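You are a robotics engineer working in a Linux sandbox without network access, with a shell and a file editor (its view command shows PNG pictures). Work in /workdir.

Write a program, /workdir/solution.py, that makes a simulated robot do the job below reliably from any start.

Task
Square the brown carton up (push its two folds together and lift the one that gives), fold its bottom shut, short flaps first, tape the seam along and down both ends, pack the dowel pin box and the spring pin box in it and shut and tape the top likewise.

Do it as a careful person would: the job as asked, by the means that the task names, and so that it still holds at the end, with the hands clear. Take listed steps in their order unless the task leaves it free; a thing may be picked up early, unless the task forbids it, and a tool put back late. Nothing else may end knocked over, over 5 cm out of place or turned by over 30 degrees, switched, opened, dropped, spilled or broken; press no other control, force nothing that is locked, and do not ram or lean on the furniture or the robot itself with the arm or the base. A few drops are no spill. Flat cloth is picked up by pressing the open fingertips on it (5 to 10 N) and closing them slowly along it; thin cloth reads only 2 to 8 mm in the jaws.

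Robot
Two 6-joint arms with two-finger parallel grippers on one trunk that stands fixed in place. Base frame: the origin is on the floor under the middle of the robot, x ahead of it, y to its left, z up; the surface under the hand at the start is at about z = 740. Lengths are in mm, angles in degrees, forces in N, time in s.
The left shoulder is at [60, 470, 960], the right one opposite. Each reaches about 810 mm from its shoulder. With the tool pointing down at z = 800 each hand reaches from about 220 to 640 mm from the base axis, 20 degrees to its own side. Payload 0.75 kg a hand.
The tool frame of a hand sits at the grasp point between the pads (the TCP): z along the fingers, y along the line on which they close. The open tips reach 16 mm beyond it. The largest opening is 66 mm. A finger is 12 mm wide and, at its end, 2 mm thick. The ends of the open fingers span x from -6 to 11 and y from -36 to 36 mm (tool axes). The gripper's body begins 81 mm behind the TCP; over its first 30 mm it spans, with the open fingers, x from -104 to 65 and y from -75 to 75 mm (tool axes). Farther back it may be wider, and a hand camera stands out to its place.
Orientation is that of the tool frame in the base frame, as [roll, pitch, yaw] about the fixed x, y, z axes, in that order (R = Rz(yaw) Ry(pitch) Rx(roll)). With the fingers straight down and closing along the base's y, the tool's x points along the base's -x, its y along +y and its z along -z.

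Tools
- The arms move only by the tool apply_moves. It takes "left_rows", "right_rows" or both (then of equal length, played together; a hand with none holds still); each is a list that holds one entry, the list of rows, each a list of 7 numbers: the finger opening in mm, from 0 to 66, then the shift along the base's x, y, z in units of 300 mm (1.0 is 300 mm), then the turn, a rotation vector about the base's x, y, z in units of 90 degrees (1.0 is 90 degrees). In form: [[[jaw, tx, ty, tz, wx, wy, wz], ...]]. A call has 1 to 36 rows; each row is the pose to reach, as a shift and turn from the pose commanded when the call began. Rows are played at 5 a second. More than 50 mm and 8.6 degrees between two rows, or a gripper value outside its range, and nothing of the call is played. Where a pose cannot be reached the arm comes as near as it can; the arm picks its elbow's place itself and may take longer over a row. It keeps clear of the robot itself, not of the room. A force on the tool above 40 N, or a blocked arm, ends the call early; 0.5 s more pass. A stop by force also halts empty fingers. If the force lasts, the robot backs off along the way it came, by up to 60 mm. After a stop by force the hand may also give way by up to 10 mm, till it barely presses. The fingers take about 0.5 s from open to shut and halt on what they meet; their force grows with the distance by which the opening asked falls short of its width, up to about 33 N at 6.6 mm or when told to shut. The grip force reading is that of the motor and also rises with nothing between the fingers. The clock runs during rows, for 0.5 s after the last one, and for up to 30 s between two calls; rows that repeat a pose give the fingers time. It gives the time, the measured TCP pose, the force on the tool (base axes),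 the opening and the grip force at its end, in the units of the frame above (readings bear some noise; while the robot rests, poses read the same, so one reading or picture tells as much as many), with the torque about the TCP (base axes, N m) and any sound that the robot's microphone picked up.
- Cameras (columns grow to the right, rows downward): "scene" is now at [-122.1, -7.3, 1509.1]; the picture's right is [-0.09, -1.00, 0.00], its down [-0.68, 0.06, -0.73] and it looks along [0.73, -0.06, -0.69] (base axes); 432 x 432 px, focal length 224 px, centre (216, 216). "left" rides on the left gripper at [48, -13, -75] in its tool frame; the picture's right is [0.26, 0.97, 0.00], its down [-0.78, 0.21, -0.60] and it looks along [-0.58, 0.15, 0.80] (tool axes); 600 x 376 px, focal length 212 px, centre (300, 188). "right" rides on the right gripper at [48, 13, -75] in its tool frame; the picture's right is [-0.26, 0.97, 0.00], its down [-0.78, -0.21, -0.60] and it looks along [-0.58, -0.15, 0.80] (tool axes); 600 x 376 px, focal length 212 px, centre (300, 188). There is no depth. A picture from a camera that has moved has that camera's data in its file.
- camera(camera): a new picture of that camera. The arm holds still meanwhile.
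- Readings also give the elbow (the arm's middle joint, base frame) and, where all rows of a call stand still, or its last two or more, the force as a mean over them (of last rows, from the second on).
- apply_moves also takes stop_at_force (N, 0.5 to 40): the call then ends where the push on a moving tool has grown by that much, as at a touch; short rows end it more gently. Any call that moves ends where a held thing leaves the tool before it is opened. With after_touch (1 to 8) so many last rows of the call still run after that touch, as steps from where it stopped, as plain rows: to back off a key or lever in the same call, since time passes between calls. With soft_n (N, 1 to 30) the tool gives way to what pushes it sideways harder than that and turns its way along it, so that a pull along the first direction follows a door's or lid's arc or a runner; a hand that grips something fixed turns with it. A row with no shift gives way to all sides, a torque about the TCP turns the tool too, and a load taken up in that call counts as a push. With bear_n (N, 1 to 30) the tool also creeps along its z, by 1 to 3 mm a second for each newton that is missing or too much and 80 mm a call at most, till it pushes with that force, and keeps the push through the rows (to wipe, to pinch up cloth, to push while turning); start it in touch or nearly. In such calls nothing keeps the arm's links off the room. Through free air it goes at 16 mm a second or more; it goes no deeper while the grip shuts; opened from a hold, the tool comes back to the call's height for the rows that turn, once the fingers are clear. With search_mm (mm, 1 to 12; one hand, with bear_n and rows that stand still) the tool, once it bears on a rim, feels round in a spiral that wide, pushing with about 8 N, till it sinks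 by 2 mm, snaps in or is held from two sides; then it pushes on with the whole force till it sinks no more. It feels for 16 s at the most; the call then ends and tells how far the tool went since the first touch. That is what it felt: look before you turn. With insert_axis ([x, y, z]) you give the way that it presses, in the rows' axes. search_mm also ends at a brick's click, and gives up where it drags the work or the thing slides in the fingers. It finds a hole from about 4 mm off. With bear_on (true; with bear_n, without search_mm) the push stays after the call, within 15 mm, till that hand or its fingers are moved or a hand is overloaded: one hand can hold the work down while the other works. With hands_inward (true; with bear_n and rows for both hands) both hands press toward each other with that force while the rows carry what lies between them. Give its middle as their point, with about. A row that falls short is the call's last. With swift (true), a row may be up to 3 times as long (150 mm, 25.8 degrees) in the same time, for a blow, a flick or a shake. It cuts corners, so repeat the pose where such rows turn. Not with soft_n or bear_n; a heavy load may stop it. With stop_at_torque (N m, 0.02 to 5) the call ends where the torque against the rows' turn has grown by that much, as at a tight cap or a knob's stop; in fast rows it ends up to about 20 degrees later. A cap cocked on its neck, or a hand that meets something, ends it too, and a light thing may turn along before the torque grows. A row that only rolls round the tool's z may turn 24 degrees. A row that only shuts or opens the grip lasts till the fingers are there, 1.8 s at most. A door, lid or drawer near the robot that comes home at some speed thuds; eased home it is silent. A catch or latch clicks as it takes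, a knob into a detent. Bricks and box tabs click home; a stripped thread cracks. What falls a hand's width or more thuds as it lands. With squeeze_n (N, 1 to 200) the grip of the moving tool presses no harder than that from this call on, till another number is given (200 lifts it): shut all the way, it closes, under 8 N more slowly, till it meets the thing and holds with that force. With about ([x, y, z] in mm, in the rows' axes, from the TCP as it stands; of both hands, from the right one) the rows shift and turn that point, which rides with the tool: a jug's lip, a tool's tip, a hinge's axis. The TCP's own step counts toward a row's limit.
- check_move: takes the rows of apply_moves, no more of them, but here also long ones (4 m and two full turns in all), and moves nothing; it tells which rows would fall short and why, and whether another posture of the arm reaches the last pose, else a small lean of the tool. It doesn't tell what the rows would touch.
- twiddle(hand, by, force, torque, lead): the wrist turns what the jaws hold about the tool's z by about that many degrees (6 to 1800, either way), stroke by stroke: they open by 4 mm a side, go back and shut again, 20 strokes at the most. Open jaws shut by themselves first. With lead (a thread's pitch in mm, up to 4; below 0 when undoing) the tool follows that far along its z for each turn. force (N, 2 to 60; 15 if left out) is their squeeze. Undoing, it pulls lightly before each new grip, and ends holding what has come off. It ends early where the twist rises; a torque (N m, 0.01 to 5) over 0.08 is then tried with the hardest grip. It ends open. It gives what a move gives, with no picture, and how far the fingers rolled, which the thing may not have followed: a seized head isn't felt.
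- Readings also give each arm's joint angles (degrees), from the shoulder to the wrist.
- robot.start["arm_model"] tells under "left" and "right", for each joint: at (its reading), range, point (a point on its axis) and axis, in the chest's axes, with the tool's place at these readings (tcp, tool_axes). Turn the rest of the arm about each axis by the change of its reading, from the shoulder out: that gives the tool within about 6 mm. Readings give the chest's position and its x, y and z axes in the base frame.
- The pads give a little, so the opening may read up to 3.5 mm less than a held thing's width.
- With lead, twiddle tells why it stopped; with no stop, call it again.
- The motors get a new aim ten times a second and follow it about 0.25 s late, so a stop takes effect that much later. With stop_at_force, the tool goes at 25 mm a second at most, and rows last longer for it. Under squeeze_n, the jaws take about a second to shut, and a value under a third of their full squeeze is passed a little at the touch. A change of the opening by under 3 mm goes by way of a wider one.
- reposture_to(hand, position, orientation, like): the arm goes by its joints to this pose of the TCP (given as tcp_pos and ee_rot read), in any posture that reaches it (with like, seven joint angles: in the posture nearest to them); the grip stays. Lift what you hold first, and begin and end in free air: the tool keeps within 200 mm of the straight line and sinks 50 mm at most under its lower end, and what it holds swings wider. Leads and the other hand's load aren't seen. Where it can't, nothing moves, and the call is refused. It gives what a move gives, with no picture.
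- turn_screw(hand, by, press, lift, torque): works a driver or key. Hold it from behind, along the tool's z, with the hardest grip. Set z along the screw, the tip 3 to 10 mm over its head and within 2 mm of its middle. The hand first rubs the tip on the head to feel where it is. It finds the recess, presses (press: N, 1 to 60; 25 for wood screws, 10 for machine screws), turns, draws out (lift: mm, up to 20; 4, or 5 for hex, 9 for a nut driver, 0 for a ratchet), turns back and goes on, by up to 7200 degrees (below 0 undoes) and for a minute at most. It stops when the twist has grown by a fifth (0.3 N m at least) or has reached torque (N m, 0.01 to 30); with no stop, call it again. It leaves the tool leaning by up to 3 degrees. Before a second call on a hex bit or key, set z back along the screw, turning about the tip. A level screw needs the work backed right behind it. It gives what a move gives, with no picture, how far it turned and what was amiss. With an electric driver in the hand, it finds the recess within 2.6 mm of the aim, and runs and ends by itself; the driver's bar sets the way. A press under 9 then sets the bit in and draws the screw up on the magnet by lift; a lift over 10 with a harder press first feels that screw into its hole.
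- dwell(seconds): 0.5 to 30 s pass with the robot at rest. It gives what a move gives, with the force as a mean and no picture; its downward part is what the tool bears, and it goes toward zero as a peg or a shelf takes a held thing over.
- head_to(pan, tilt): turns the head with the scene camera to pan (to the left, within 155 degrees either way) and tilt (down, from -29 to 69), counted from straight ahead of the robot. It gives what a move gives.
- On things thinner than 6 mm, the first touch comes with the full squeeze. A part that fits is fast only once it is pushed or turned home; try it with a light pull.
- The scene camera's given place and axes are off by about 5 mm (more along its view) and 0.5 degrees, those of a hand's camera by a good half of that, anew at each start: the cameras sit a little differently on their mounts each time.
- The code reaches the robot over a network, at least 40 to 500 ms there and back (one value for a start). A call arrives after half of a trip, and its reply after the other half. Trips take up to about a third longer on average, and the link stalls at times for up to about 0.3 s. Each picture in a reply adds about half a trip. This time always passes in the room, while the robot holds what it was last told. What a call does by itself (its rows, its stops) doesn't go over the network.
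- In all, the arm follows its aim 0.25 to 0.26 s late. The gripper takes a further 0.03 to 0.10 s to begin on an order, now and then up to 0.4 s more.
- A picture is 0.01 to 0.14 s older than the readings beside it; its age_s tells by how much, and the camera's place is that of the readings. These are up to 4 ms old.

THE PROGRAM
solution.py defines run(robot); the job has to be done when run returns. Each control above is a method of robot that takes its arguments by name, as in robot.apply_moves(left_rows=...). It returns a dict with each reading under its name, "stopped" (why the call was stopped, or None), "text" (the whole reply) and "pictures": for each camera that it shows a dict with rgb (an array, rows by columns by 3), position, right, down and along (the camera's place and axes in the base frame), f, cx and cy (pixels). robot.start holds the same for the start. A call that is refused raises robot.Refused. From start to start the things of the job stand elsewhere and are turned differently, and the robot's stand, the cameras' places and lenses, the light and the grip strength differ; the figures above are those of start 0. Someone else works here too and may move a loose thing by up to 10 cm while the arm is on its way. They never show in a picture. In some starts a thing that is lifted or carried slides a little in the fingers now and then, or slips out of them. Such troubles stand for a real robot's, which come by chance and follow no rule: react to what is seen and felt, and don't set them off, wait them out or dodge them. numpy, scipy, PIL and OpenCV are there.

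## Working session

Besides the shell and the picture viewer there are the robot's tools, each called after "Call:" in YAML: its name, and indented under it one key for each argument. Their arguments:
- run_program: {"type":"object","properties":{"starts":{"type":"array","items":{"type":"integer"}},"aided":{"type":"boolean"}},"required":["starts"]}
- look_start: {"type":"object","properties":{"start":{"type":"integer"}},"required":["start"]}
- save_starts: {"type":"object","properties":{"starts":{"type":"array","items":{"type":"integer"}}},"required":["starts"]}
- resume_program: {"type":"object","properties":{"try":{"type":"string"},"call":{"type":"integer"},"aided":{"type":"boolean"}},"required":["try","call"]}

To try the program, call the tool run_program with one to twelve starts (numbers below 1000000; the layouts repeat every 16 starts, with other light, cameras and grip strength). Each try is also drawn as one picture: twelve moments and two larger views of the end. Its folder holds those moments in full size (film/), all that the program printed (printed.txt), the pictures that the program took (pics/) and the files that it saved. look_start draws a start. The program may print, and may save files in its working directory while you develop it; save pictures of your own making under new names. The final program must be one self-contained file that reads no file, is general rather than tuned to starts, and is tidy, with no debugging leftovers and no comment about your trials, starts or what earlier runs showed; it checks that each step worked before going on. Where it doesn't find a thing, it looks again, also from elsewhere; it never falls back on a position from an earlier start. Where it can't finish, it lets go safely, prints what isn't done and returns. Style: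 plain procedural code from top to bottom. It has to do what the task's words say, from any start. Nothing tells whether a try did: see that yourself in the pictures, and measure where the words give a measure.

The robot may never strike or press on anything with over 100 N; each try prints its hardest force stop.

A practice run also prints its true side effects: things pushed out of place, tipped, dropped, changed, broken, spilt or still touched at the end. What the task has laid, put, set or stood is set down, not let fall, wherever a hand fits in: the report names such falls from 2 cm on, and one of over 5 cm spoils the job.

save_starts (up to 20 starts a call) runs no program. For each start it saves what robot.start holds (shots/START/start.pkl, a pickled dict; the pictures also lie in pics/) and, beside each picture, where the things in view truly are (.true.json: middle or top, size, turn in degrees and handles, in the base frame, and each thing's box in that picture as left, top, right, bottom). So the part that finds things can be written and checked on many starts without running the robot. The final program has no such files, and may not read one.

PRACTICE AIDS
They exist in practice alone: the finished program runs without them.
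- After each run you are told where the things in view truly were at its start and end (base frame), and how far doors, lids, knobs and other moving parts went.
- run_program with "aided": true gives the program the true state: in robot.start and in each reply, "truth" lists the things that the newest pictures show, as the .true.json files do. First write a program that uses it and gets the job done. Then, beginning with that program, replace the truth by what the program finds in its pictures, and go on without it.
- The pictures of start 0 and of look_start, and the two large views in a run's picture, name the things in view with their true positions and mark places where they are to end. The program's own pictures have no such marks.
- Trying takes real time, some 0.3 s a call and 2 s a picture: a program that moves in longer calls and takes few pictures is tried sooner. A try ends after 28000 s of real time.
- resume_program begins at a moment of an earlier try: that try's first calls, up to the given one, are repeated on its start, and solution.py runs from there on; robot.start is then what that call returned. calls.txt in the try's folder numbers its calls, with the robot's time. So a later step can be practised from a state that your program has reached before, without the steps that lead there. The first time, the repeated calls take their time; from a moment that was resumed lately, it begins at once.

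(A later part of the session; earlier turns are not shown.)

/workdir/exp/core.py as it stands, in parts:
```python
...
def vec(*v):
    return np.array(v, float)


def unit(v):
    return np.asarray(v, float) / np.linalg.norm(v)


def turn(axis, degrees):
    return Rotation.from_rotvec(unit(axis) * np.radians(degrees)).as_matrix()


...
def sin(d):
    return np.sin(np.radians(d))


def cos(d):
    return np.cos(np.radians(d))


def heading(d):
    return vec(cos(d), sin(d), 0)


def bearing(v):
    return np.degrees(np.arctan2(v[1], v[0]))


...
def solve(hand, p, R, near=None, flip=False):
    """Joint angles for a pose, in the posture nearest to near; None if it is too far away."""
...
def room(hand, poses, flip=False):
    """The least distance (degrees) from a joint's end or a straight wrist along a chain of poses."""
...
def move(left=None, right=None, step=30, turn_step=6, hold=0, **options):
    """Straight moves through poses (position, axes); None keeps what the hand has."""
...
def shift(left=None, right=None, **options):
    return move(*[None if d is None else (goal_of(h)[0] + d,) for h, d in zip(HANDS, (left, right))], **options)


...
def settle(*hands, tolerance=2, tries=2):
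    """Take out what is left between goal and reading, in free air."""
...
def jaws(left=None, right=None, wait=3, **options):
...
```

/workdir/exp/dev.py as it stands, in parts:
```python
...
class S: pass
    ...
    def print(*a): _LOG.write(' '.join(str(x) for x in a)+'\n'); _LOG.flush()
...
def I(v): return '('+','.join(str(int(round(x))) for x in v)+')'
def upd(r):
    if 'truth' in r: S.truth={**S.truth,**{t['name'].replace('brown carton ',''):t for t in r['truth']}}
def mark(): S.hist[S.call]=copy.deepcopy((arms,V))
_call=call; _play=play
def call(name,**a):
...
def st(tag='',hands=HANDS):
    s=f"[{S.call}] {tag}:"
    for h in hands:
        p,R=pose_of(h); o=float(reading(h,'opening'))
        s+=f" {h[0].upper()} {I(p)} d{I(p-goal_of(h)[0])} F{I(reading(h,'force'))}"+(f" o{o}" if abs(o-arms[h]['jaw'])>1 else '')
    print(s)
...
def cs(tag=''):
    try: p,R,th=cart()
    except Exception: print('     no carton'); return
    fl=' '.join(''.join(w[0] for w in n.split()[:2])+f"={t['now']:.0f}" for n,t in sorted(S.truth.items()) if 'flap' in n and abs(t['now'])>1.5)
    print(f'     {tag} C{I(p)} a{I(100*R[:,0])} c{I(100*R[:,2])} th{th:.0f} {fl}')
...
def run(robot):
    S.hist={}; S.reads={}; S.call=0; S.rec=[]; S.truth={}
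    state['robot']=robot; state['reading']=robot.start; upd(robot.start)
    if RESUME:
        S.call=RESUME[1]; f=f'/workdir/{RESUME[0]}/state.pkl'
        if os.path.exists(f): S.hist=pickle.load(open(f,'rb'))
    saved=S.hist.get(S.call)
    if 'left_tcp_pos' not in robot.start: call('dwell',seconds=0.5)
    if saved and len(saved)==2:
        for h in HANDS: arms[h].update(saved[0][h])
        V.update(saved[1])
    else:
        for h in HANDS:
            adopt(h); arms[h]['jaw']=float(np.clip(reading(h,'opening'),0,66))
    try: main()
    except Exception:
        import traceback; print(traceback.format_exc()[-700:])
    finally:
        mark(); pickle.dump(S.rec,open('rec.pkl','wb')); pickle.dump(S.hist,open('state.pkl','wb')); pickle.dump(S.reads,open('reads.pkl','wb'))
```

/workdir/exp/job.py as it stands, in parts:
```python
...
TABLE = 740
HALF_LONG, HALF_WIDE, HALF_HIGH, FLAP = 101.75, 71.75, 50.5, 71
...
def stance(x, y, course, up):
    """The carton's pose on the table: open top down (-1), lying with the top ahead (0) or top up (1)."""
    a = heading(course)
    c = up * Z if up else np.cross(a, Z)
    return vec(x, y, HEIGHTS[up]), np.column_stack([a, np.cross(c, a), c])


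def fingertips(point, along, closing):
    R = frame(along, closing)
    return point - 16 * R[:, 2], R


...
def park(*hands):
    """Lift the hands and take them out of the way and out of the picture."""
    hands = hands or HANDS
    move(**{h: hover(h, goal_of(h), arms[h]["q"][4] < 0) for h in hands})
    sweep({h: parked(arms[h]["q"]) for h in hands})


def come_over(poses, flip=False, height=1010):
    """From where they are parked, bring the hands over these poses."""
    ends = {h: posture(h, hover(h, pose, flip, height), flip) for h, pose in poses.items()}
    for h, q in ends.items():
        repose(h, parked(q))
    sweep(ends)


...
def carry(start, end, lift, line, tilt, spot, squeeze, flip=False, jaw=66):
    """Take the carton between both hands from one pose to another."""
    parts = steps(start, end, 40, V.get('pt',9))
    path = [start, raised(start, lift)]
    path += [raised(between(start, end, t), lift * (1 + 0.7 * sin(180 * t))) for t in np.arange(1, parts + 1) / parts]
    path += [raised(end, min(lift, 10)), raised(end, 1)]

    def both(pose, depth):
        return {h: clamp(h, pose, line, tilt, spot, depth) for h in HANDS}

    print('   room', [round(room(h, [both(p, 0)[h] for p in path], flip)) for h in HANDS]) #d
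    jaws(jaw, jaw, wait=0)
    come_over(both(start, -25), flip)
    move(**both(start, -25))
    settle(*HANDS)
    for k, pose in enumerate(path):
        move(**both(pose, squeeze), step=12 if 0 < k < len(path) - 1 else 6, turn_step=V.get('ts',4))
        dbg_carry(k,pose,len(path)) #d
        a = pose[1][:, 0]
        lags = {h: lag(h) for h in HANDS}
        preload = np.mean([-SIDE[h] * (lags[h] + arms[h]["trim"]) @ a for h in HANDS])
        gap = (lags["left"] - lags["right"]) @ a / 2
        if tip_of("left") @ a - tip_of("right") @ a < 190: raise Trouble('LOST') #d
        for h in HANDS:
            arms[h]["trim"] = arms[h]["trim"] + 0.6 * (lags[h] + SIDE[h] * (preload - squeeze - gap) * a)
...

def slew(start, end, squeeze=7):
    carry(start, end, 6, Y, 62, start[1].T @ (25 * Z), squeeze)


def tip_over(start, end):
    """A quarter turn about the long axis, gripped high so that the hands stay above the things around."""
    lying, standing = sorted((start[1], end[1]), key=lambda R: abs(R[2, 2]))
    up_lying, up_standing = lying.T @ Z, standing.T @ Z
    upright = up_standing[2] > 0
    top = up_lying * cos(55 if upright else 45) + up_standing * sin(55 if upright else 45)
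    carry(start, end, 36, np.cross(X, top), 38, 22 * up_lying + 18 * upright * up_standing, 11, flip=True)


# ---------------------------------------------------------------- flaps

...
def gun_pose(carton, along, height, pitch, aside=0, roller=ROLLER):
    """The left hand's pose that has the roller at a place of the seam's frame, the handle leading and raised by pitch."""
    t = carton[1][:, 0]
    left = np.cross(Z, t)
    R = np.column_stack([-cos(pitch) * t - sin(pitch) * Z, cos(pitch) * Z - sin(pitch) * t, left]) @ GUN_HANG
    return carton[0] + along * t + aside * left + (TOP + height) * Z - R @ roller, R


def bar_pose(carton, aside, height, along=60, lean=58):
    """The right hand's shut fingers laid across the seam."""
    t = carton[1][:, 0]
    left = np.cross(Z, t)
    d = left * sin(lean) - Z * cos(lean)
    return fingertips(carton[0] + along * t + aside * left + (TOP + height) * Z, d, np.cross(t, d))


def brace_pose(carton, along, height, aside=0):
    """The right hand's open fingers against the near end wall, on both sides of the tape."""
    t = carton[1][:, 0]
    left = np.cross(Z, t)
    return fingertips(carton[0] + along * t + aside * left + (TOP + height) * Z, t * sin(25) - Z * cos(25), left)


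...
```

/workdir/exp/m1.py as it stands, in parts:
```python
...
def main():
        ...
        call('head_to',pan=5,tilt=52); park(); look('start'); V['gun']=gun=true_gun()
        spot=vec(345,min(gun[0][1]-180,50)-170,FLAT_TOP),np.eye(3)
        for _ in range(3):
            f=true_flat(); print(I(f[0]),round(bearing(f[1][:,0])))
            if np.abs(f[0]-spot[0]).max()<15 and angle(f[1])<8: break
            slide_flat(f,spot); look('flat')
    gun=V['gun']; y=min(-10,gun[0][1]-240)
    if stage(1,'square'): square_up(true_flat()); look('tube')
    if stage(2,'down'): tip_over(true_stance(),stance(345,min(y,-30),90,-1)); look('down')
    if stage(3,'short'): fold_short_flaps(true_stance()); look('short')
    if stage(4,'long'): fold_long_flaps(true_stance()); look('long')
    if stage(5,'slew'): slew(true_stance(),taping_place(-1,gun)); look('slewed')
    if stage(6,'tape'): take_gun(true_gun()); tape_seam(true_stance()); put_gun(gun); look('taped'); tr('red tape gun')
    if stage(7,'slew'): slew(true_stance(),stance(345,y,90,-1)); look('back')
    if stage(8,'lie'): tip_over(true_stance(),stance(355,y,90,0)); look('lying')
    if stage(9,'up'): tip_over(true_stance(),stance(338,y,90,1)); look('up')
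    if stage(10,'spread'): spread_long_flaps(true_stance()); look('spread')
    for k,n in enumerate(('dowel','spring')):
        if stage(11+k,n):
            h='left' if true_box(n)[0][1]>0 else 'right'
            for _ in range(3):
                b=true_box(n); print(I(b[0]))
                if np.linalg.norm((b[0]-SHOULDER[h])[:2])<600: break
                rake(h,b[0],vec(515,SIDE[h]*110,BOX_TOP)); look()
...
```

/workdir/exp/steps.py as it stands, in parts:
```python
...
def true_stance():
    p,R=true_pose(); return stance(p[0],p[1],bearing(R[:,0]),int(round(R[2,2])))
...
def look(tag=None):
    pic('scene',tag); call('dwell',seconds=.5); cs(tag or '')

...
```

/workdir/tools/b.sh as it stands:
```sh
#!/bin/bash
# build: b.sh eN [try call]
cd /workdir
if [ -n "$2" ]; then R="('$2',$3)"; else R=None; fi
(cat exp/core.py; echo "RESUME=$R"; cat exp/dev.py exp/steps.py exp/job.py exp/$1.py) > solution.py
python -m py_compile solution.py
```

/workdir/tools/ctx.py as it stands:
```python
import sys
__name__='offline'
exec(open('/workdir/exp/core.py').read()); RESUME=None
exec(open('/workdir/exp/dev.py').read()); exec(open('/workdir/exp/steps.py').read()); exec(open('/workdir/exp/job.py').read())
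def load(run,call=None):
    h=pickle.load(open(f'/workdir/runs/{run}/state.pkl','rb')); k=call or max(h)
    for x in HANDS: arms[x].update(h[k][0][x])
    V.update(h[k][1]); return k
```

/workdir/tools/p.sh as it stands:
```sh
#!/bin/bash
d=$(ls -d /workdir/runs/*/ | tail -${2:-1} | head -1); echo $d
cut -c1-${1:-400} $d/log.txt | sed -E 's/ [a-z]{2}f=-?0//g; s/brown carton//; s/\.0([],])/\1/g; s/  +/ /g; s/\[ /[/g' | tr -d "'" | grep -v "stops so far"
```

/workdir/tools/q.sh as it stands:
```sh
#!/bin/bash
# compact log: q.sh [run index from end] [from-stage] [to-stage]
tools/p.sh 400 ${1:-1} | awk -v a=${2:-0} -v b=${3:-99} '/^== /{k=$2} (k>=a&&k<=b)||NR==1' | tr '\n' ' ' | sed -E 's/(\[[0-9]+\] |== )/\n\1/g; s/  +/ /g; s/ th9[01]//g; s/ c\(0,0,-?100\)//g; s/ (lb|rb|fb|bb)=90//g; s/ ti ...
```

```bash
cd /workdir && tools/p.sh 300 | grep -v "^ *File\|~~~\|^^^\|try: main\|Traceback" | head -26
```

```text
/workdir/runs/070_start0/
VAR 22 5 5 66 45 4 True
 room [30, 27]
 [0 F19 g213 th93 w(0,0,1)] [3 F9 g213 th91 w(1,1,3)] [6 F7 g211 th84 w(3,1,6)] [9 F11 g208 th79 w(5,0,6)] [12 F12 g207 th76 w(8,0,5)] [14 F15 g208 th78 w(6,-1,5)] (2,4,8)
 C(341,-47,861) a(-15,99,0) c(0,0,-100) th77 
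VAR 22 5 5 66 45 4 True
 room [31, 21]
 [0 F19 g210 th91 w(0,0,0)] [3 F4 g211 th93 w(3,-18,-1)] [6 F3 g211 th99 w(3,-19,-3)] [9 F7 g212 th108 w(4,-20,-5)] [12 F4 g212 th112 w(5,-15,-8)] [14 F14 g212 th102 w(1,0,-6)] (5,3,0)
 C(346,-57,814) a(9,100,0) c(100,-9,0) th90 
VAR 22 5 8 66 45 4 True
 room [30, 27]
 [0 F25 g213 th92 w(-1,1,0)] [3 F13 g212 th91 w(0,-1,3)] [6 F11 g211 th89 w(1,-9,5)] [9 F14 g209 th87 w(4,-17,6)] [12 F14 g207 th86 w(7,-25,3)] [14 F14 g209 th87 w(6,-24,4)] (13,-2,-16)
 C(351,-49,855) a(-10,99,-4) c(22,-2,-98) th79 
VAR 22 5 8 66 45 4 True
 room [31, 22]
 [156] STOP stopped in row 2 (right hand): the force on the tool passed its limit at 40 N (the reading
 [0 F25 g210 th90 w(0,0,0)] [3 F11 g210 th88 w(0,0,2)] [6 F11 g212 th94 w(0,0,-2)] [9 F13 g213 th99 w(0,-1,-4)] [12 F12 g214 th103 w(2,-2,-7)] [14 F2 g214 th102 w(0,0,-7)] (-1,3,-2)
 C(348,-60,814) a(13,99,0) c(99,-13,0) th90 
VAR 30 10 5 66 45 4 True
 room [30, 26]
 [0 F17 g215 th92 w(-1,1,0)] [3 F6 g215 th90 w(-1,-1,3)] [6 F7 g212 th88 w(0,-9,5)] [9 F4 g202 th87 w(-5,-64,-7)] [12 F4 g192 th78 w(-4,-90,-13)] (18,-11,-75)
 tip2(c,stance(345,-50,90,-1-up),*v); look()
 carry(start, end, 36, np.cross(X, top), tilt, spot * ul, sq, flip,jaw)
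 if tip_of("left") @ a - tip_of("right") @ a < 190: raise Trouble(LOST) #d
 ^^^^^^^^^^^^^^^^^^^^^
<run_path>.Trouble: LOST
```

```bash
cd /workdir
python - <<'E'
s=open('exp/job.py').read()
a=s.index("def tip_over(start, end):"); b=s.index("# ---------------------------------------------------------------- flaps")
s=s[:a]+'''def lay_down(start, end):
    """A quarter turn of the taped carton that brings its open top toward the robot."""
    top = end[1].T @ Z * cos(35) + start[1].T @ Z * sin(35)
    carry(start, end, 30, np.cross(X, top), 38, 10 * Z + end[1].T @ (5 * Z), 9, flip=True, jaw=24)


def stand_up(start, end):
    """Pinch the upper flap of the lying carton's near end and raise that end, the far edge sliding on the table."""
    courses = [bearing(pose[1][:, 0]) for pose in (start, end)]
    far = end[0][2] - TABLE
    edges = [vec(*pose[0][:2], TABLE) + d * heading(course - 90) for pose, course, d in zip((start, end), courses, (far, -73.5))]

    def pinch(tipped, tilt, sign, depth=28):
        t = np.clip((tipped - 15) / 65, 0, 1)
        a = heading(courses[0] + t * (courses[1] - courses[0]))
        ahead = np.cross(a, Z)
        edge = edges[0] + t * (edges[1] - edges[0]) + (3 + 8 * sin(180 * t)) * Z
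        hinge = edge + turn(a, tipped) @ (145 * Z - (far + HALF_HIGH) * ahead)
        R = turn(a, tilt)
        return fingertips(hinge - (FLAP - depth) * R @ ahead, R @ (ahead * cos(20) + a * sin(20)), sign * R @ Z)

    def route(sign):
        p, R = pinch(0, 25, sign)
        astride = p + vec(0, 0, -22), R
        return [(astride[0] - 60 * np.cross(start[1][:, 0], Z), R), astride,
                *[pinch(tipped, max(25, tipped + 9), sign) for tipped in range(10, 91, 10)]]

    flip, way = max(((flip, route(sign)) for sign in (1, -1) for flip in (False, True)), key=lambda o: room("right", o[1], o[0]))
    print('   room',flip,[round(room('right',route(s),f)) for s in(1,-1) for f in(0,1)],I(solve('right',*way[0],flip=flip)),I(solve('right',*way[-1],flip=flip))) #d
    jaws(right=66, wait=0)
    come_over({"right": way[0]}, flip)
    move(right=way[0], step=20)
    settle("right")
    move(right=way[1:3], step=8)
    st('hook',['right']); cs() #d
    jaws(right=0, wait=4)
    st('shut',['right']); cs() #d
    for pose in way[3:]:
        move(right=pose, step=12, turn_step=4)
        if pose is way[5] or pose is way[-2]: st('',['right']); cs() #d
    settle("right")
    st('end',['right']); cs() #d
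    jaws(right=40)
    shift(right=-50 * way[-1][1][:, 2], step=12)
    park("right")


'''+s[b:]
s=s.replace("V.get('pt',9)","9").replace("V.get('ts',4)","4")
open('exp/job.py','w').write(s)
E
cat > exp/e29.py <<'E'
def main():
    stand_up(true_stance(),stance(345,-40,90,-1)); look()
E
tools/b.sh e29 runs/064_start0 55
```

```text
(no output)
```

Call:
resume_program:
  try: "runs/064_start0"
  call: 55
  aided: true

```text
start 0: the program ran to its end; ended at 123 s after 23 calls; force stops 0; side effects: none; picture: runs/071_start0/film.png
truly, at the start (base frame, mm): dowel pin box middle [597.0, 88.0, 757.0], turned 96.0 degrees; brown carton inside top [357.0, -32.0, 813.0], turned -101.0 degrees; spring pin box middle [580.0, -133.0, 757.0], turned 153.0 degrees; brown carton back wall middle [374.0, -177.0, 751.0], turned to 178.0 degrees (shut 90.0, open 0.0); brown carton back top flap middle [459.0, -194.0, 751.0], turned to 0.0 degrees (shut 90.0, open 0.0); brown carton back bottom flap middle [289.0, -161.0, 751.0], turned to 0.0 degrees (shut 90.0, open 0.0); red tape gun middle [415.0, 239.0, 769.0], turned 2.0 degrees; brown carton left bottom flap middle [326.0, 5.0, 748.0], turned to 0.0 degrees (shut 90.0, open 0.0); brown carton left wall middle [407.0, -10.0, 748.0], turned to 2.0 degrees (shut 90.0, open 0.0); brown carton front bottom flap middle [316.0, -24.0, 742.0], turned to 0.0 degrees (shut 90.0, open 0.0); brown carton front top flap middle [486.0, -56.0, 742.0], turned to 0.0 degrees (shut 90.0, open 0.0); brown carton left top flap middle [487.0, -26.0, 748.0], turned to 0.0 degrees (shut 90.0, open 0.0)
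truly, at the end (base frame, mm): brown carton middle [265.0, -72.0, 861.0], turned -84.0 degrees; dowel pin box middle [597.0, 88.0, 757.0], turned 96.0 degrees; brown carton inside top [337.0, -65.0, 906.0], turned -84.0 degrees; spring pin box middle [580.0, -133.0, 757.0], turned 153.0 degrees; brown carton right bottom flap middle [348.0, -172.0, 944.0], turned to -0.0 degrees (shut 90.0, open 0.0); brown carton right wall middle [348.0, -172.0, 861.0], turned to 84.4 degrees (shut 90.0, open 0.0); brown carton back bottom flap middle [410.0, -70.0, 948.0], turned to -1.3 degrees (shut 90.0, open 0.0); brown carton front bottom flap middle [265.0, -72.0, 948.0], turned to 0.1 degrees (shut 90.0, open 0.0); brown carton back wall middle [409.0, -70.0, 861.0], turned to 95.6 degrees (shut 90.0, open 0.0); brown carton right top flap middle [348.0, -172.0, 779.0], turned to -0.0 degrees (shut 90.0, open 0.0); brown carton left bottom flap middle [326.0, 30.0, 944.0], turned to 0.0 degrees (shut 90.0, open 0.0); brown carton back top flap middle [409.0, -70.0, 775.0], turned to 0.3 degrees (shut 90.0, open 0.0); brown carton left wall middle [326.0, 30.0, 861.0], turned to 84.4 degrees (shut 90.0, open 0.0); brown carton front top flap middle [266.0, -72.0, 775.0], turned to 1.3 degrees (shut 90.0, open 0.0); brown carton left top flap middle [326.0, 30.0, 779.0], turned to 0.0 degrees (shut 90.0, open 0.0); red tape gun middle [415.0, 239.0, 769.0], turned 2.0 degrees
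truly, parts that move: brown carton back wall turns from 90 (shut) to 0 (open) degrees: 178 at the start, 89.5 to 178 on the way, 95.6 at the end; brown carton back top flap turns from 90 (shut) to 0 (open) degrees: 0 at the start, 0 to 0.3 on the way, 0.3 at the end; brown carton back bottom flap turns from 90 (shut) to 0 (open) degrees: 0 at the start, -4.7 to 0 on the way, -1.3 at the end; brown carton left bottom flap turns from 90 (shut) to 0 (open) degrees: 0 at the start, 0 to 0 on the way, 0 at the end; brown carton left wall turns from 90 (shut) to 0 (open) degrees: 2 at the start, 2 to 84.4 on the way, 84.4 at the end; brown carton front bottom flap turns from 90 (shut) to 0 (open) degrees: 0 at the start, 0 to 0.1 on the way, 0.1 at the end; brown carton front top flap turns from 90 (shut) to 0 (open) degrees: 0 at the start, 0 to 1.3 on the way, 1.3 at the end; brown carton left top flap turns from 90 (shut) to 0 (open) degrees: 0 at the start, 0 to 0 on the way, 0 at the end
```

```bash
cd /workdir && tools/p.sh 300 | grep -v "^ *File\|~~~\|^^^\|try: main\|Traceback" | head -26
```

```text
/workdir/runs/071_start0/
 room False [-56, -29, 30, -56] (98,20,127,-90,62,62) (42,38,52,21,83,-48)
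[61] hook: R (273,-70,939) d(2,0,-1) F(-1,-1,-7)
 C(354,-62,831) a(-1,100,0) c(99,1,-15) th88 
[62] shut: R (273,-69,941) d(2,1,1) F(-1,0,0) o2.4
 C(355,-61,845) a(-2,100,-8) c(97,0,-26) th85 bb=-5
[65] : R (318,-60,1015) d(2,-2,-1) F(-3,-8,-5) o2.4
 C(345,-65,892) a(-4,99,-13) c(72,-6,-69) th84 
[69] : R (386,-47,995) d(2,-2,0) F(-11,-12,-6) o2.4
 C(323,-58,882) a(-9,99,-11) c(9,-10,-99) th84 
[72] end: R (429,-48,976) d(4,-2,4) F(15,6,18) o2.4
 C(347,-57,875) a(-10,99,-9) c(-9,-9,-99) th84 
 C(337,-71,861) a(-11,99,0) c(0,0,-100) th84 
```

```bash
cd /workdir
python - <<'E'
s=open('exp/job.py').read()
s=s.replace('''lying with the top ahead (0)''','''lying with an open end toward the robot (0)''').replace("c = up * Z if up else np.cross(a, Z)","c = up * Z if up else np.cross(Z, a)")
s=s.replace("top = end[1].T @ Z * cos(35) + start[1].T @ Z * sin(35)","top = unit(end[1].T @ Z + start[1].T @ Z)")
s=s.replace("(3 + 8 * sin(180 * t)) * Z","(3 - 5 * t + 8 * sin(180 * t)) * Z").replace("max(25, tipped + 9)","max(25, 8 + 0.94 * tipped)")
s=s.replace('''    settle("right")
    st('end',['right']); cs() #d
''','''    st('end',['right']); cs() #d
''')
s=s.replace("def slew(start, end, squeeze=7):","def slew(start, end, squeeze=4):")
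open('exp/job.py','w').write(s)
s=open('exp/m1.py').read()
s=s.replace("tip_over(true_stance(),stance(345,min(y,-30),90,-1))","stand_up(true_stance(),stance(345,min(y,-30),90,-1))")
s=s.replace("slew(true_stance(),stance(345,y,90,-1))","slew(true_stance(),stance(345,y-40,90,-1))")
s=s.replace("tip_over(true_stance(),stance(355,y,90,0))","lay_down(true_stance(),stance(365,y-40,90,0))").replace("tip_over(true_stance(),stance(338,y,90,1))","stand_up(true_stance(),stance(338,y,90,1))")
open('exp/m1.py','w').write(s)
E
tools/b.sh m1 runs/064_start0 55
```

```text
(no output)
```

Call:
resume_program:
  try: "runs/064_start0"
  call: 55
  aided: true

```text
start 0: the program ran to its end; ended at 260 s after 97 calls; force stops 0; side effects: tape gun is still touched; pin carton back bottom is still touched; pin carton front bottom is still touched; picture: runs/072_start0/film.png
truly, at the start (base frame, mm): dowel pin box middle [597.0, 88.0, 757.0], turned 96.0 degrees; brown carton inside top [357.0, -32.0, 813.0], turned -101.0 degrees; spring pin box middle [580.0, -133.0, 757.0], turned 153.0 degrees; brown carton back wall middle [374.0, -177.0, 751.0], turned to 178.0 degrees (shut 90.0, open 0.0); brown carton back top flap middle [459.0, -194.0, 751.0], turned to 0.0 degrees (shut 90.0, open 0.0); brown carton back bottom flap middle [289.0, -161.0, 751.0], turned to 0.0 degrees (shut 90.0, open 0.0); red tape gun middle [415.0, 239.0, 769.0], turned 2.0 degrees; brown carton left bottom flap middle [326.0, 5.0, 748.0], turned to 0.0 degrees (shut 90.0, open 0.0); brown carton left wall middle [407.0, -10.0, 748.0], turned to 2.0 degrees (shut 90.0, open 0.0); brown carton front bottom flap middle [316.0, -24.0, 742.0], turned to 0.0 degrees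 (shut 90.0, open 0.0); brown carton front top flap middle [486.0, -56.0, 742.0], turned to 0.0 degrees (shut 90.0, open 0.0); brown carton left top flap middle [487.0, -26.0, 748.0], turned to 0.0 degrees (shut 90.0, open 0.0)
truly, at the end (base frame, mm): brown carton middle [286.0, 4.0, 862.0], turned -131.0 degrees; dowel pin box middle [597.0, 88.0, 757.0], turned 96.0 degrees; brown carton inside top [341.0, -44.0, 906.0], turned -131.0 degrees; spring pin box middle [580.0, -133.0, 757.0], turned 153.0 degrees; brown carton front bottom flap middle [313.0, -19.0, 922.0], turned to 74.1 degrees (shut 90.0, open 0.0); brown carton left bottom flap middle [381.0, 5.0, 905.0], turned to 93.8 degrees (shut 90.0, open 0.0); red tape gun middle [203.0, -71.0, 1170.0], turned -133.0 degrees; brown carton back bottom flap middle [364.0, -72.0, 911.0], turned to 90.6 degrees (shut 90.0, open 0.0); brown carton front top flap middle [286.0, 4.0, 775.0], turned to 0.3 degrees (shut 90.0, open 0.0); brown carton right wall middle [271.0, -123.0, 861.0], turned to 87.2 degrees (shut 90.0, open 0.0); brown carton right top flap middle [270.0, -122.0, 779.0], turned to -0.0 degrees (shut 90.0, open 0.0)
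truly, parts that move: brown carton back wall turns from 90 (shut) to 0 (open) degrees: 178 at the start, 83.7 to 178 on the way, 92.8 at the end; brown carton back top flap turns from 90 (shut) to 0 (open) degrees: 0 at the start, -0.4 to 10.8 on the way, 10.8 at the end; brown carton back bottom flap turns from 90 (shut) to 0 (open) degrees: 0 at the start, -5.2 to 90.7 on the way, 90.6 at the end; brown carton left bottom flap turns from 90 (shut) to 0 (open) degrees: 0 at the start, 0 to 160.5 on the way, 93.8 at the end; brown carton left wall turns from 90 (shut) to 0 (open) degrees: 2 at the start, 2 to 89.6 on the way, 88.7 at the end; brown carton front bottom flap turns from 90 (shut) to 0 (open) degrees: 0 at the start, 0 to 87.1 on the way, 74.1 at the end; brown carton front top flap turns from 90 (shut) to 0 (open) degrees: 0 at the start, 0 to 1.5 on the way, 0.3 at the end; brown carton left top flap turns from 90 (shut) to 0 (open) degrees: 0 at the start, 0 to 0 on the way, 0 at the end
```

```bash
cd /workdir && tools/q.sh 1 2 6 | cut -c1-330
```

```text
/workdir/runs/072_start0/ 
== 2 down @55 room False [-55, -24, 33, -55] (98,20,127,-90,62,62) (45,35,59,16,75,-47) 
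[60] hook: R (271,-70,940) d(0,0,-1) F(-1,-2,-8) C(355,-61,831) a(-2,100,0) c(99,1,-15) th88 
[61] shut: R (272,-70,941) d(0,0,1) F(-1,-1,0) o2.3 C(356,-62,845) a(-2,100,-8) c(97,0,-26) th86 bb=-5 
[64] : R (314,-55,1010) d(1,-1,-2) F(-1,-2,-7) o2.4 C(349,-62,887) a(-3,99,-13) c(75,-7,-66) th85 
[68] : R (379,-36,993) d(2,-1,3) F(-9,-13,-6) o2.3 C(328,-51,873) a(-9,100,-2) c(16,-1,-99) th96 
[69] end: R (419,-37,972) d(0,-2,4) F(-13,-13,-3) o2.3 C(347,-46,863) a(-9,100,0) c(-2,0,-100) down C(344,-46,861) a(-10,100,0) 
== 3 short @75 
[81] short: L (343,59,899) d(1,-3,5) F(-6,7,1) R (362,-149,899) d(-1,3,6) F(-7,-5,4) C(344,-46,861) a(-10,100,0) th89 lb=114 rb=129 
[84] STOP stopped in row 3 (left hand): the held thing left the tool; the commanded pose is now the 
[85] STOP stopped in row 2 (left hand): the held thing left the tool; the commanded pose is now the 
[86] STOP stopped in row 3 (left hand): the held thing left the tool; the commanded pose is now the 
[87] STOP stopped in row 2 (right hand): the held thing left the tool; the commanded pose is now the 
[89] pinch: L (346,55,904) d(0,-1,2) F(3,-4,-2) o10.4 R (368,-150,901) d(1,0,2) F(1,1,-4) C(349,-52,864) a(-12,99,0) lb=160 rb=169 short C(346,-55,861) a(-11,99,0) lb=94 rb=101 
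== 4 long @96 
[103] long: L (284,-58,972) d(-10,-7,6) F(-10,10,2) R (408,-62,973) d(10,-4,7) F(22,11,5) C(341,-56,861) a(-11,99,0) th89 bb=27 fb=27 lb=94 rb=100 
[105] long: L (317,-50,926) d(4,-1,9) F(3,-5,8) R (381,-57,932) d(1,3,15) F(0,-3,14) C(341,-51,861) a(-12,99,0) th89 bb=91 fb=87 lb=94 rb=100 long C(340,-51,861) a(-12,99,0) th89 bb=50 fb=47 lb=94 rb=100 
== 5 slew @110 taping place (325,-35,862) 43 19 room [22, 22] [0 F18 g217 th89 w(0,0,2)] [3 F1 g218 th88 w(0,0,10)] [6 F8 g219 th88 w(1,1,22)] [9 F-0 g221 th88 w(1,1,25)] (1,-7,-1) slewed C(317,-33,861) a(54,84,0) c(-2,1,-100) th88 bb=50 fb=47 lb=94 rb=100 
== 6 tape @133 
[140] gun: L (374,223,761) d(2,4,-1) F(-1,0,8) o21.9 
[145] (-120, 105, 60, 60) felt(-120,55,106) true(-123,89,108) al60 gz(4,4) 
[145] wait felt(-120,55,106) true(-123,89,108) al60 gz(4,4) 
[152] bar: R (344,22,941) d(-4,4,24) F(12,10,25) C(326,-38,861) a(52,85,0) c(-3,2,-100) th88 bb=91 bt=11 fb=74 lb=94 rb=100 in tape_seam roll((-145, 50, 65), (-145, 0, 80), (-138, -55, 90), step=15, turn_step=4) ~~~~^^^^^^^^^^^^^^^^^^^^^^^^^^^^^^^^^^^^^^^^^^^^^^^^^^^^^^^^^^^^^^^^^^^^^^ File "solution.py", line 886, in roll move(
[1] + sum(aside)) for s, z, pitch, *aside in way], ~~~~^^^^^^^^^^^^^^^^^^^^^^^^^^^^^^^^^^^^^^^^^^^^^^^^^^^^^^^^^^^^^^^^^^^^^^^^^^^^^^^^^^^^^^^^^^^^^^^^^^^^^^^^^^ step=step, turn_step=turn_step) ^^^^^^^^^^^^^^^^^^^^^^^^^^^^^^^ File "solution.py", line 257, in move raise Trouble(f"the {h} hand cannot reach {then[h][0].round()}") <
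```

```bash
cd /workdir && python - <<'E'
s=open('exp/dev.py').read()
s=s.replace('''    if 'truth' in r: S.truth={**S.truth,**{t['name'].replace('brown carton ',''):t for t in r['truth']}}''','''    if 'truth' in r:
        new={t['name'].replace('brown carton ',''):t for t in r['truth']}; anyc=any('carton' in t['name'] for t in new.values())
        S.truth={**{k:t for k,t in S.truth.items() if not(anyc and 'carton' in t['name'])},**new}''')
s=s.replace("print(traceback.format_exc()[-700:])","print('EXC',' | '.join(f'{f.name}:{f.line[:60]}' for f in traceback.extract_tb(__import__('sys').exc_info()[2])[-3:]),traceback.format_exc().splitlines()[-1])")
open('exp/dev.py','w').write(s)
E
tools/b.sh m1 runs/072_start0 133; sed -i "s/^def main():/def main():\n    if RESUME: look('resume')/" exp/m1.py; tools/b.sh m1 runs/072_start0 133
```

```text
(no output)
```

Call:
resume_program:
  try: "runs/072_start0"
  call: 133
  aided: true

```text
start 0: the program ran to its end; ended at 279 s after 28 calls; force stops 0; side effects: pin carton front bottom is still touched; tape gun is still touched; pin carton back is still touched; pin carton back bottom is still touched; picture: runs/073_start0/film.png
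truly, at the start (base frame, mm): dowel pin box middle [597.0, 88.0, 757.0], turned 96.0 degrees; brown carton inside top [357.0, -32.0, 813.0], turned -101.0 degrees; spring pin box middle [580.0, -133.0, 757.0], turned 153.0 degrees; brown carton back wall middle [374.0, -177.0, 751.0], turned to 178.0 degrees (shut 90.0, open 0.0); brown carton back top flap middle [459.0, -194.0, 751.0], turned to 0.0 degrees (shut 90.0, open 0.0); brown carton back bottom flap middle [289.0, -161.0, 751.0], turned to 0.0 degrees (shut 90.0, open 0.0); red tape gun middle [415.0, 239.0, 769.0], turned 2.0 degrees; brown carton left bottom flap middle [326.0, 5.0, 748.0], turned to 0.0 degrees (shut 90.0, open 0.0); brown carton left wall middle [407.0, -10.0, 748.0], turned to 2.0 degrees (shut 90.0, open 0.0); brown carton front bottom flap middle [316.0, -24.0, 742.0], turned to 0.0 degrees (shut 90.0, open 0.0); brown carton front top flap middle [486.0, -56.0, 742.0], turned to 0.0 degrees (shut 90.0, open 0.0); brown carton left top flap middle [487.0, -26.0, 748.0], turned to 0.0 degrees (shut 90.0, open 0.0)
truly, at the end (base frame, mm): brown carton middle [283.0, 6.0, 861.0], turned -132.0 degrees; dowel pin box middle [597.0, 88.0, 757.0], turned 96.0 degrees; brown carton inside top [337.0, -42.0, 906.0], turned -132.0 degrees; spring pin box middle [580.0, -133.0, 757.0], turned 153.0 degrees; brown carton front bottom flap middle [310.0, -18.0, 912.0], turned to 90.5 degrees (shut 90.0, open 0.0); red tape gun middle [329.0, -19.0, 1073.0], turned -140.0 degrees; brown carton back bottom flap middle [360.0, -71.0, 914.0], turned to 85.7 degrees (shut 90.0, open 0.0); brown carton right bottom flap middle [292.0, -95.0, 902.0], turned to 98.7 degrees (shut 90.0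, open 0.0); brown carton front top flap middle [283.0, 6.0, 775.0], turned to 0.0 degrees (shut 90.0, open 0.0); brown carton right wall middle [267.0, -120.0, 861.0], turned to 87.2 degrees (shut 90.0, open 0.0); brown carton right top flap middle [267.0, -120.0, 779.0], turned to -0.0 degrees (shut 90.0, open 0.0)
truly, parts that move: brown carton back wall turns from 90 (shut) to 0 (open) degrees: 178 at the start, 78 to 178 on the way, 92.8 at the end; brown carton back top flap turns from 90 (shut) to 0 (open) degrees: 0 at the start, -0.2 to 8.5 on the way, 8.5 at the end; brown carton back bottom flap turns from 90 (shut) to 0 (open) degrees: 0 at the start, -5.5 to 90.8 on the way, 85.7 at the end; brown carton left bottom flap turns from 90 (shut) to 0 (open) degrees: 0 at the start, 0 to 163.6 on the way, 96.8 at the end; brown carton left wall turns from 90 (shut) to 0 (open) degrees: 2 at the start, 2 to 2 on the way, 2 at the end; brown carton front bottom flap turns from 90 (shut) to 0 (open) degrees: 0 at the start, 0 to 90.5 on the way, 90.5 at the end; brown carton front top flap turns from 90 (shut) to 0 (open) degrees: 0 at the start, 0 to 0.9 on the way, 0 at the end; brown carton left top flap turns from 90 (shut) to 0 (open) degrees: 0 at the start, 0 to 0 on the way, 0 at the end
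```

```bash
cd /workdir && tools/q.sh 1 0 9 | cut -c1-250
```

```text
/workdir/runs/073_start0/ resume C(327,-39,861) a(66,76,0) th87 bb=50 fb=47 lb=97 rb=99 
== 6 tape @135 
[142] gun: L (375,222,761) d(3,3,-1) F(-3,2,6) o22.2 
[147] (-120, 105, 60, 60) felt(-119,55,105) true(-119,101,112) al60 gz(6,8) 
[147] wait felt(-119,55,105) true(-119,101,112) al60 gz(6,8) 
[154] bar: R (359,14,932) d(-7,7,15) F(8,8,17) C(334,-45,861) a(65,76,0) th87 bb=84 bt=8 fb=88 lb=97 rb=99 
[155] (-138, -55, 90) felt(-137,-5,-56) true(-133,50,-50) al91 gz(4,11) 
[156] (-90, -55, 90) felt(-109,2,-54) true(-115,58,-49) al86 gz(2,11) 
[157] (-90, -55, 90) felt(-106,3,-53) true(-113,59,-50) al85 gz(3,11) 
[158] (-85, -15, 85) felt(-105,0,-13) true(-114,57,-8) al80 gz(2,11) 
[159] (-90, 24, 80) felt(-91,-6,27) true(-92,39,30) al80 gz(4,7) 
[160] (-76, -8, 75) felt(-81,-8,10) true(-82,36,13) al74 gz(4,5) 
[161] (-10, -8, 62) felt(-17,-8,8) true(-16,31,13) al60 gz(5,3) EXC main:if stage(6,tape): take_gun(true_gun()); tape_seam(true_sta | tape_seam:move(right=[bar_pose(carton, 15, 25, 70), bar_pose(carton, - | move:raise Trouble(f"the {h} hand cannot re
```

```bash
cd /workdir && cat tools/zoom.py; python - <<'E'
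import cv2,numpy as np
a=cv2.imread('runs/073_start0/01_wait_scene.png')[110:290,130:310]; b=cv2.imread('runs/073_start0/00_resume_scene.png')[110:290,110:290]
cv2.imwrite('view/a.png',np.hstack([cv2.resize(x,None,fx=4,fy=4,interpolation=cv2.INTER_CUBIC) for x in(a,b)]))
E
```

```text
import sys,cv2,numpy as np,glob
# zoom.py run x0 y0 w h scale cols [pattern]
d=sys.argv[1] if sys.argv[1]!='-' else sorted(glob.glob('/workdir/runs/*/'))[-1]
x,y,w,h,s,c=[int(a) for a in sys.argv[2:8]]
F=sorted(glob.glob(d+'/'+(sys.argv[8] if len(sys.argv)>8 else '[0-9]*_scene.png'))); I=[]
for f in F:
    a=cv2.resize(cv2.imread(f)[y:y+h,x:x+w],None,fx=s,fy=s,interpolation=cv2.INTER_CUBIC); cv2.putText(a,f.split('/')[-1][:-4],(2,14),0,.5,(0,255,255)); I.append(a)
I+=[I[0]*0]*(-len(I)%c)
cv2.imwrite('/workdir/view/a.png',np.vstack([np.hstack(I[i:i+c]) for i in range(0,len(I),c)]))
```

View /workdir/view/a.png

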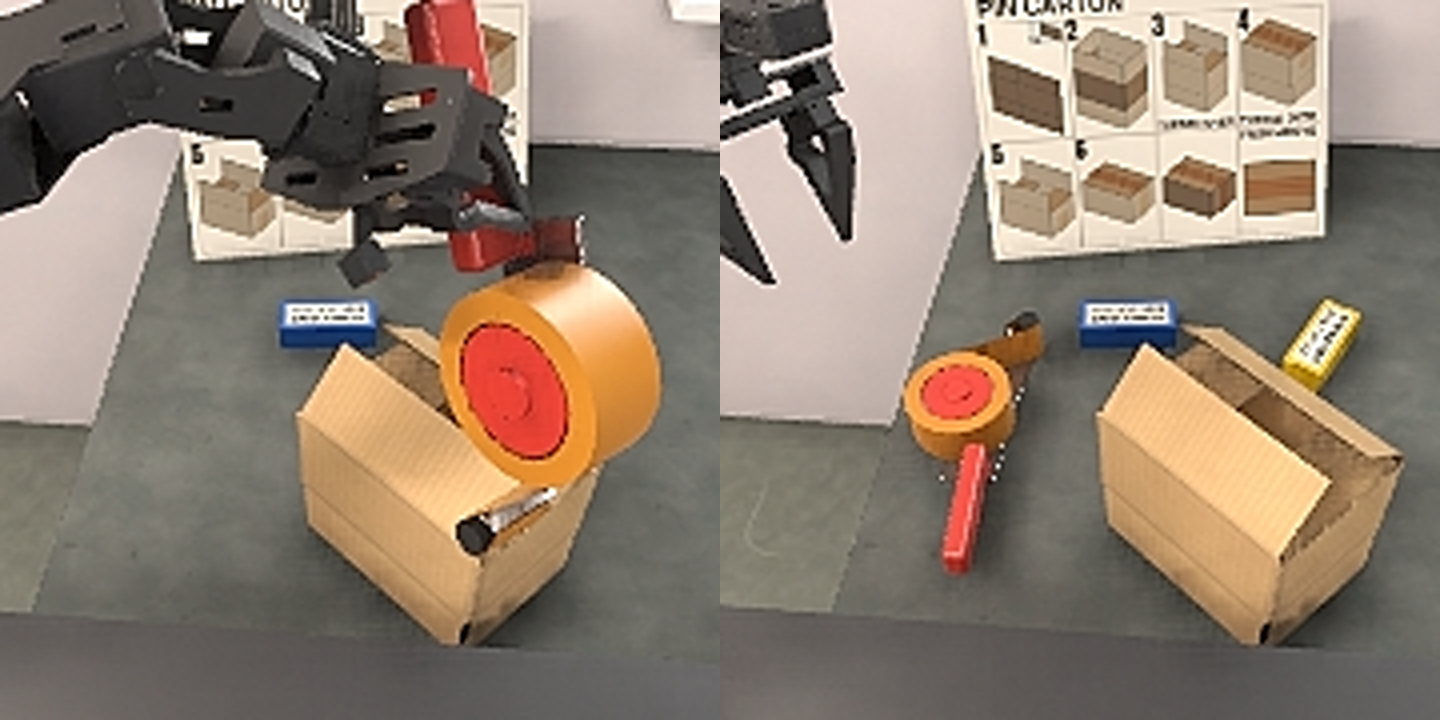

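```bash
cd /workdir
cat > /tmp/d.py <<'E'
exec(open('tools/ctx.py').read())
for up in(-1,1):
  for x,y in((325,-35),(345,-35),(325,-75),(345,0),(325,20)):
    s=f'{up} {x},{y}: '
    for course in range(20,61,5):
        pose=stance(x,y,course,up)
        left = [gun_pose(pose, *w) for w in ((-120, 105, 60, 60), (-145, 50, 65), (-135, -55, 90), (-90, 24, 80), (0, -8, 60),(128, -8, 36), (128, 0, 8), (100, -45, 8), (110, -45, 75), (150, 20, 65))]
        r=room('left',left), room("right", [bar_pose(pose, 35, 80), bar_pose(pose, 15, -6)]), room("right", [brace_pose(pose, -125, -25)])
        s+=f' {course}:'+'/'.join(str(int(v)) for v in r)
    print(s)
pose=stance(335,-35,40,-1)
for w in ((-120, 105, 60, 60), (-145, 50, 65), (-135, -55, 90), (-90, 24, 80), (0, -8, 60),(128, -8, 36), (128, 0, 8), (100, -45, 8), (110, -45, 75), (150, 20, 65)):
    P=gun_pose(pose,*w); print(w,I(P[0]),I(solve('left',*P)))
for P in (bar_pose(pose, 35, 80), bar_pose(pose, 15, -6),bar_pose(pose, -60, 60, 70), bar_pose(pose, -150, 80, 40, 45),brace_pose(pose, -135, 60, -130),brace_pose(pose, -125, -25)): print(I(P[0]),I(solve('right',*P)))
E
python /tmp/d.py
```

```text
-1 325,-35:  20:-99/32/43 25:-99/30/40 30:-99/27/36 35:10/24/33 40:17/21/30 45:23/17/27 50:24/13/25 55:8/9/24 60:-99/-99/23
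-1 345,-35:  20:-99/30/42 25:-99/27/39 30:-99/24/35 35:3/21/32 40:13/17/29 45:20/13/26 50:22/7/25 55:4/-99/24 60:-99/-99/24
-1 325,-75:  20:-99/36/41 25:-99/34/37 30:-99/31/34 35:6/29/30 40:15/26/27 45:2/23/25 50:-99/20/23 55:-99/17/22 60:-99/13/23
-1 345,0:  20:-99/26/45 25:-99/22/41 30:-99/19/38 35:6/15/34 40:15/9/31 45:21/-99/29 50:26/-99/27 55:26/-99/25 60:21/-99/25
-1 325,20:  20:-99/26/48 25:-99/23/44 30:0/19/40 35:12/15/36 40:19/10/33 45:24/-99/30 50:28/-99/28 55:25/-99/26 60:22/-99/26
1 325,-35:  20:-99/25/33 25:-99/23/29 30:-99/20/25 35:1/17/21 40:8/15/18 45:14/11/14 50:17/8/11 55:13/4/10 60:-37/-1/9
1 345,-35:  20:-99/23/32 25:-99/20/28 30:-99/17/24 35:-3/14/21 40:5/11/17 45:11/7/14 50:16/3/11 55:15/-2/10 60:-39/-99/10
1 325,-75:  20:-99/29/30 25:-99/26/26 30:-99/24/22 35:-1/22/18 40:6/19/14 45:12/17/11 50:10/14/8 55:-99/11/7 60:-99/8/8
1 345,0:  20:-99/19/36 25:-99/16/32 30:-99/13/28 35:-1/9/24 40:6/5/20 45:12/0/17 50:17/-99/14 55:15/-99/13 60:12/-99/13
1 325,20:  20:-99/19/39 25:-99/16/34 30:-6/13/30 35:4/10/26 40:10/5/23 45:15/0/19 50:17/-99/16 55:14/-99/14 60:10/-99/13
(-120, 105, 60, 60) (264,-16,1191) (63,4,75,14,52,22)
(-145, 50, 65) (271,-88,1142) (68,18,64,6,50,26)
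(-135, -55, 90) (217,-134,1046) (82,30,60,-27,54,41)
(-90, 24, 80) (276,-84,1126) (71,20,61,-10,55,28)
(0, -8, 60) (394,15,1078) (45,13,83,38,43,-11)
(128, -8, 36) (540,138,1031) (17,32,70,68,69,-31)
(128, 0, 8) (573,165,959) (11,51,64,87,83,-30)
(100, -45, 8) (552,147,914) (14,52,70,89,80,-38)
(110, -45, 75) (442,55,1055) (41,14,84,26,41,-16)
(150, 20, 65) (497,101,1112) (29,19,68,38,60,-20)
(367,20,1002) (41,44,51,58,87,-4)
(380,5,916) (39,49,59,59,82,-16)
(436,-46,982) (31,50,44,57,95,-8)
(469,-133,1005) (25,44,44,44,102,-10)
(310,-226,988) (46,-15,123,-3,47,7)
(234,-120,903) (70,2,123,-22,35,45)
```

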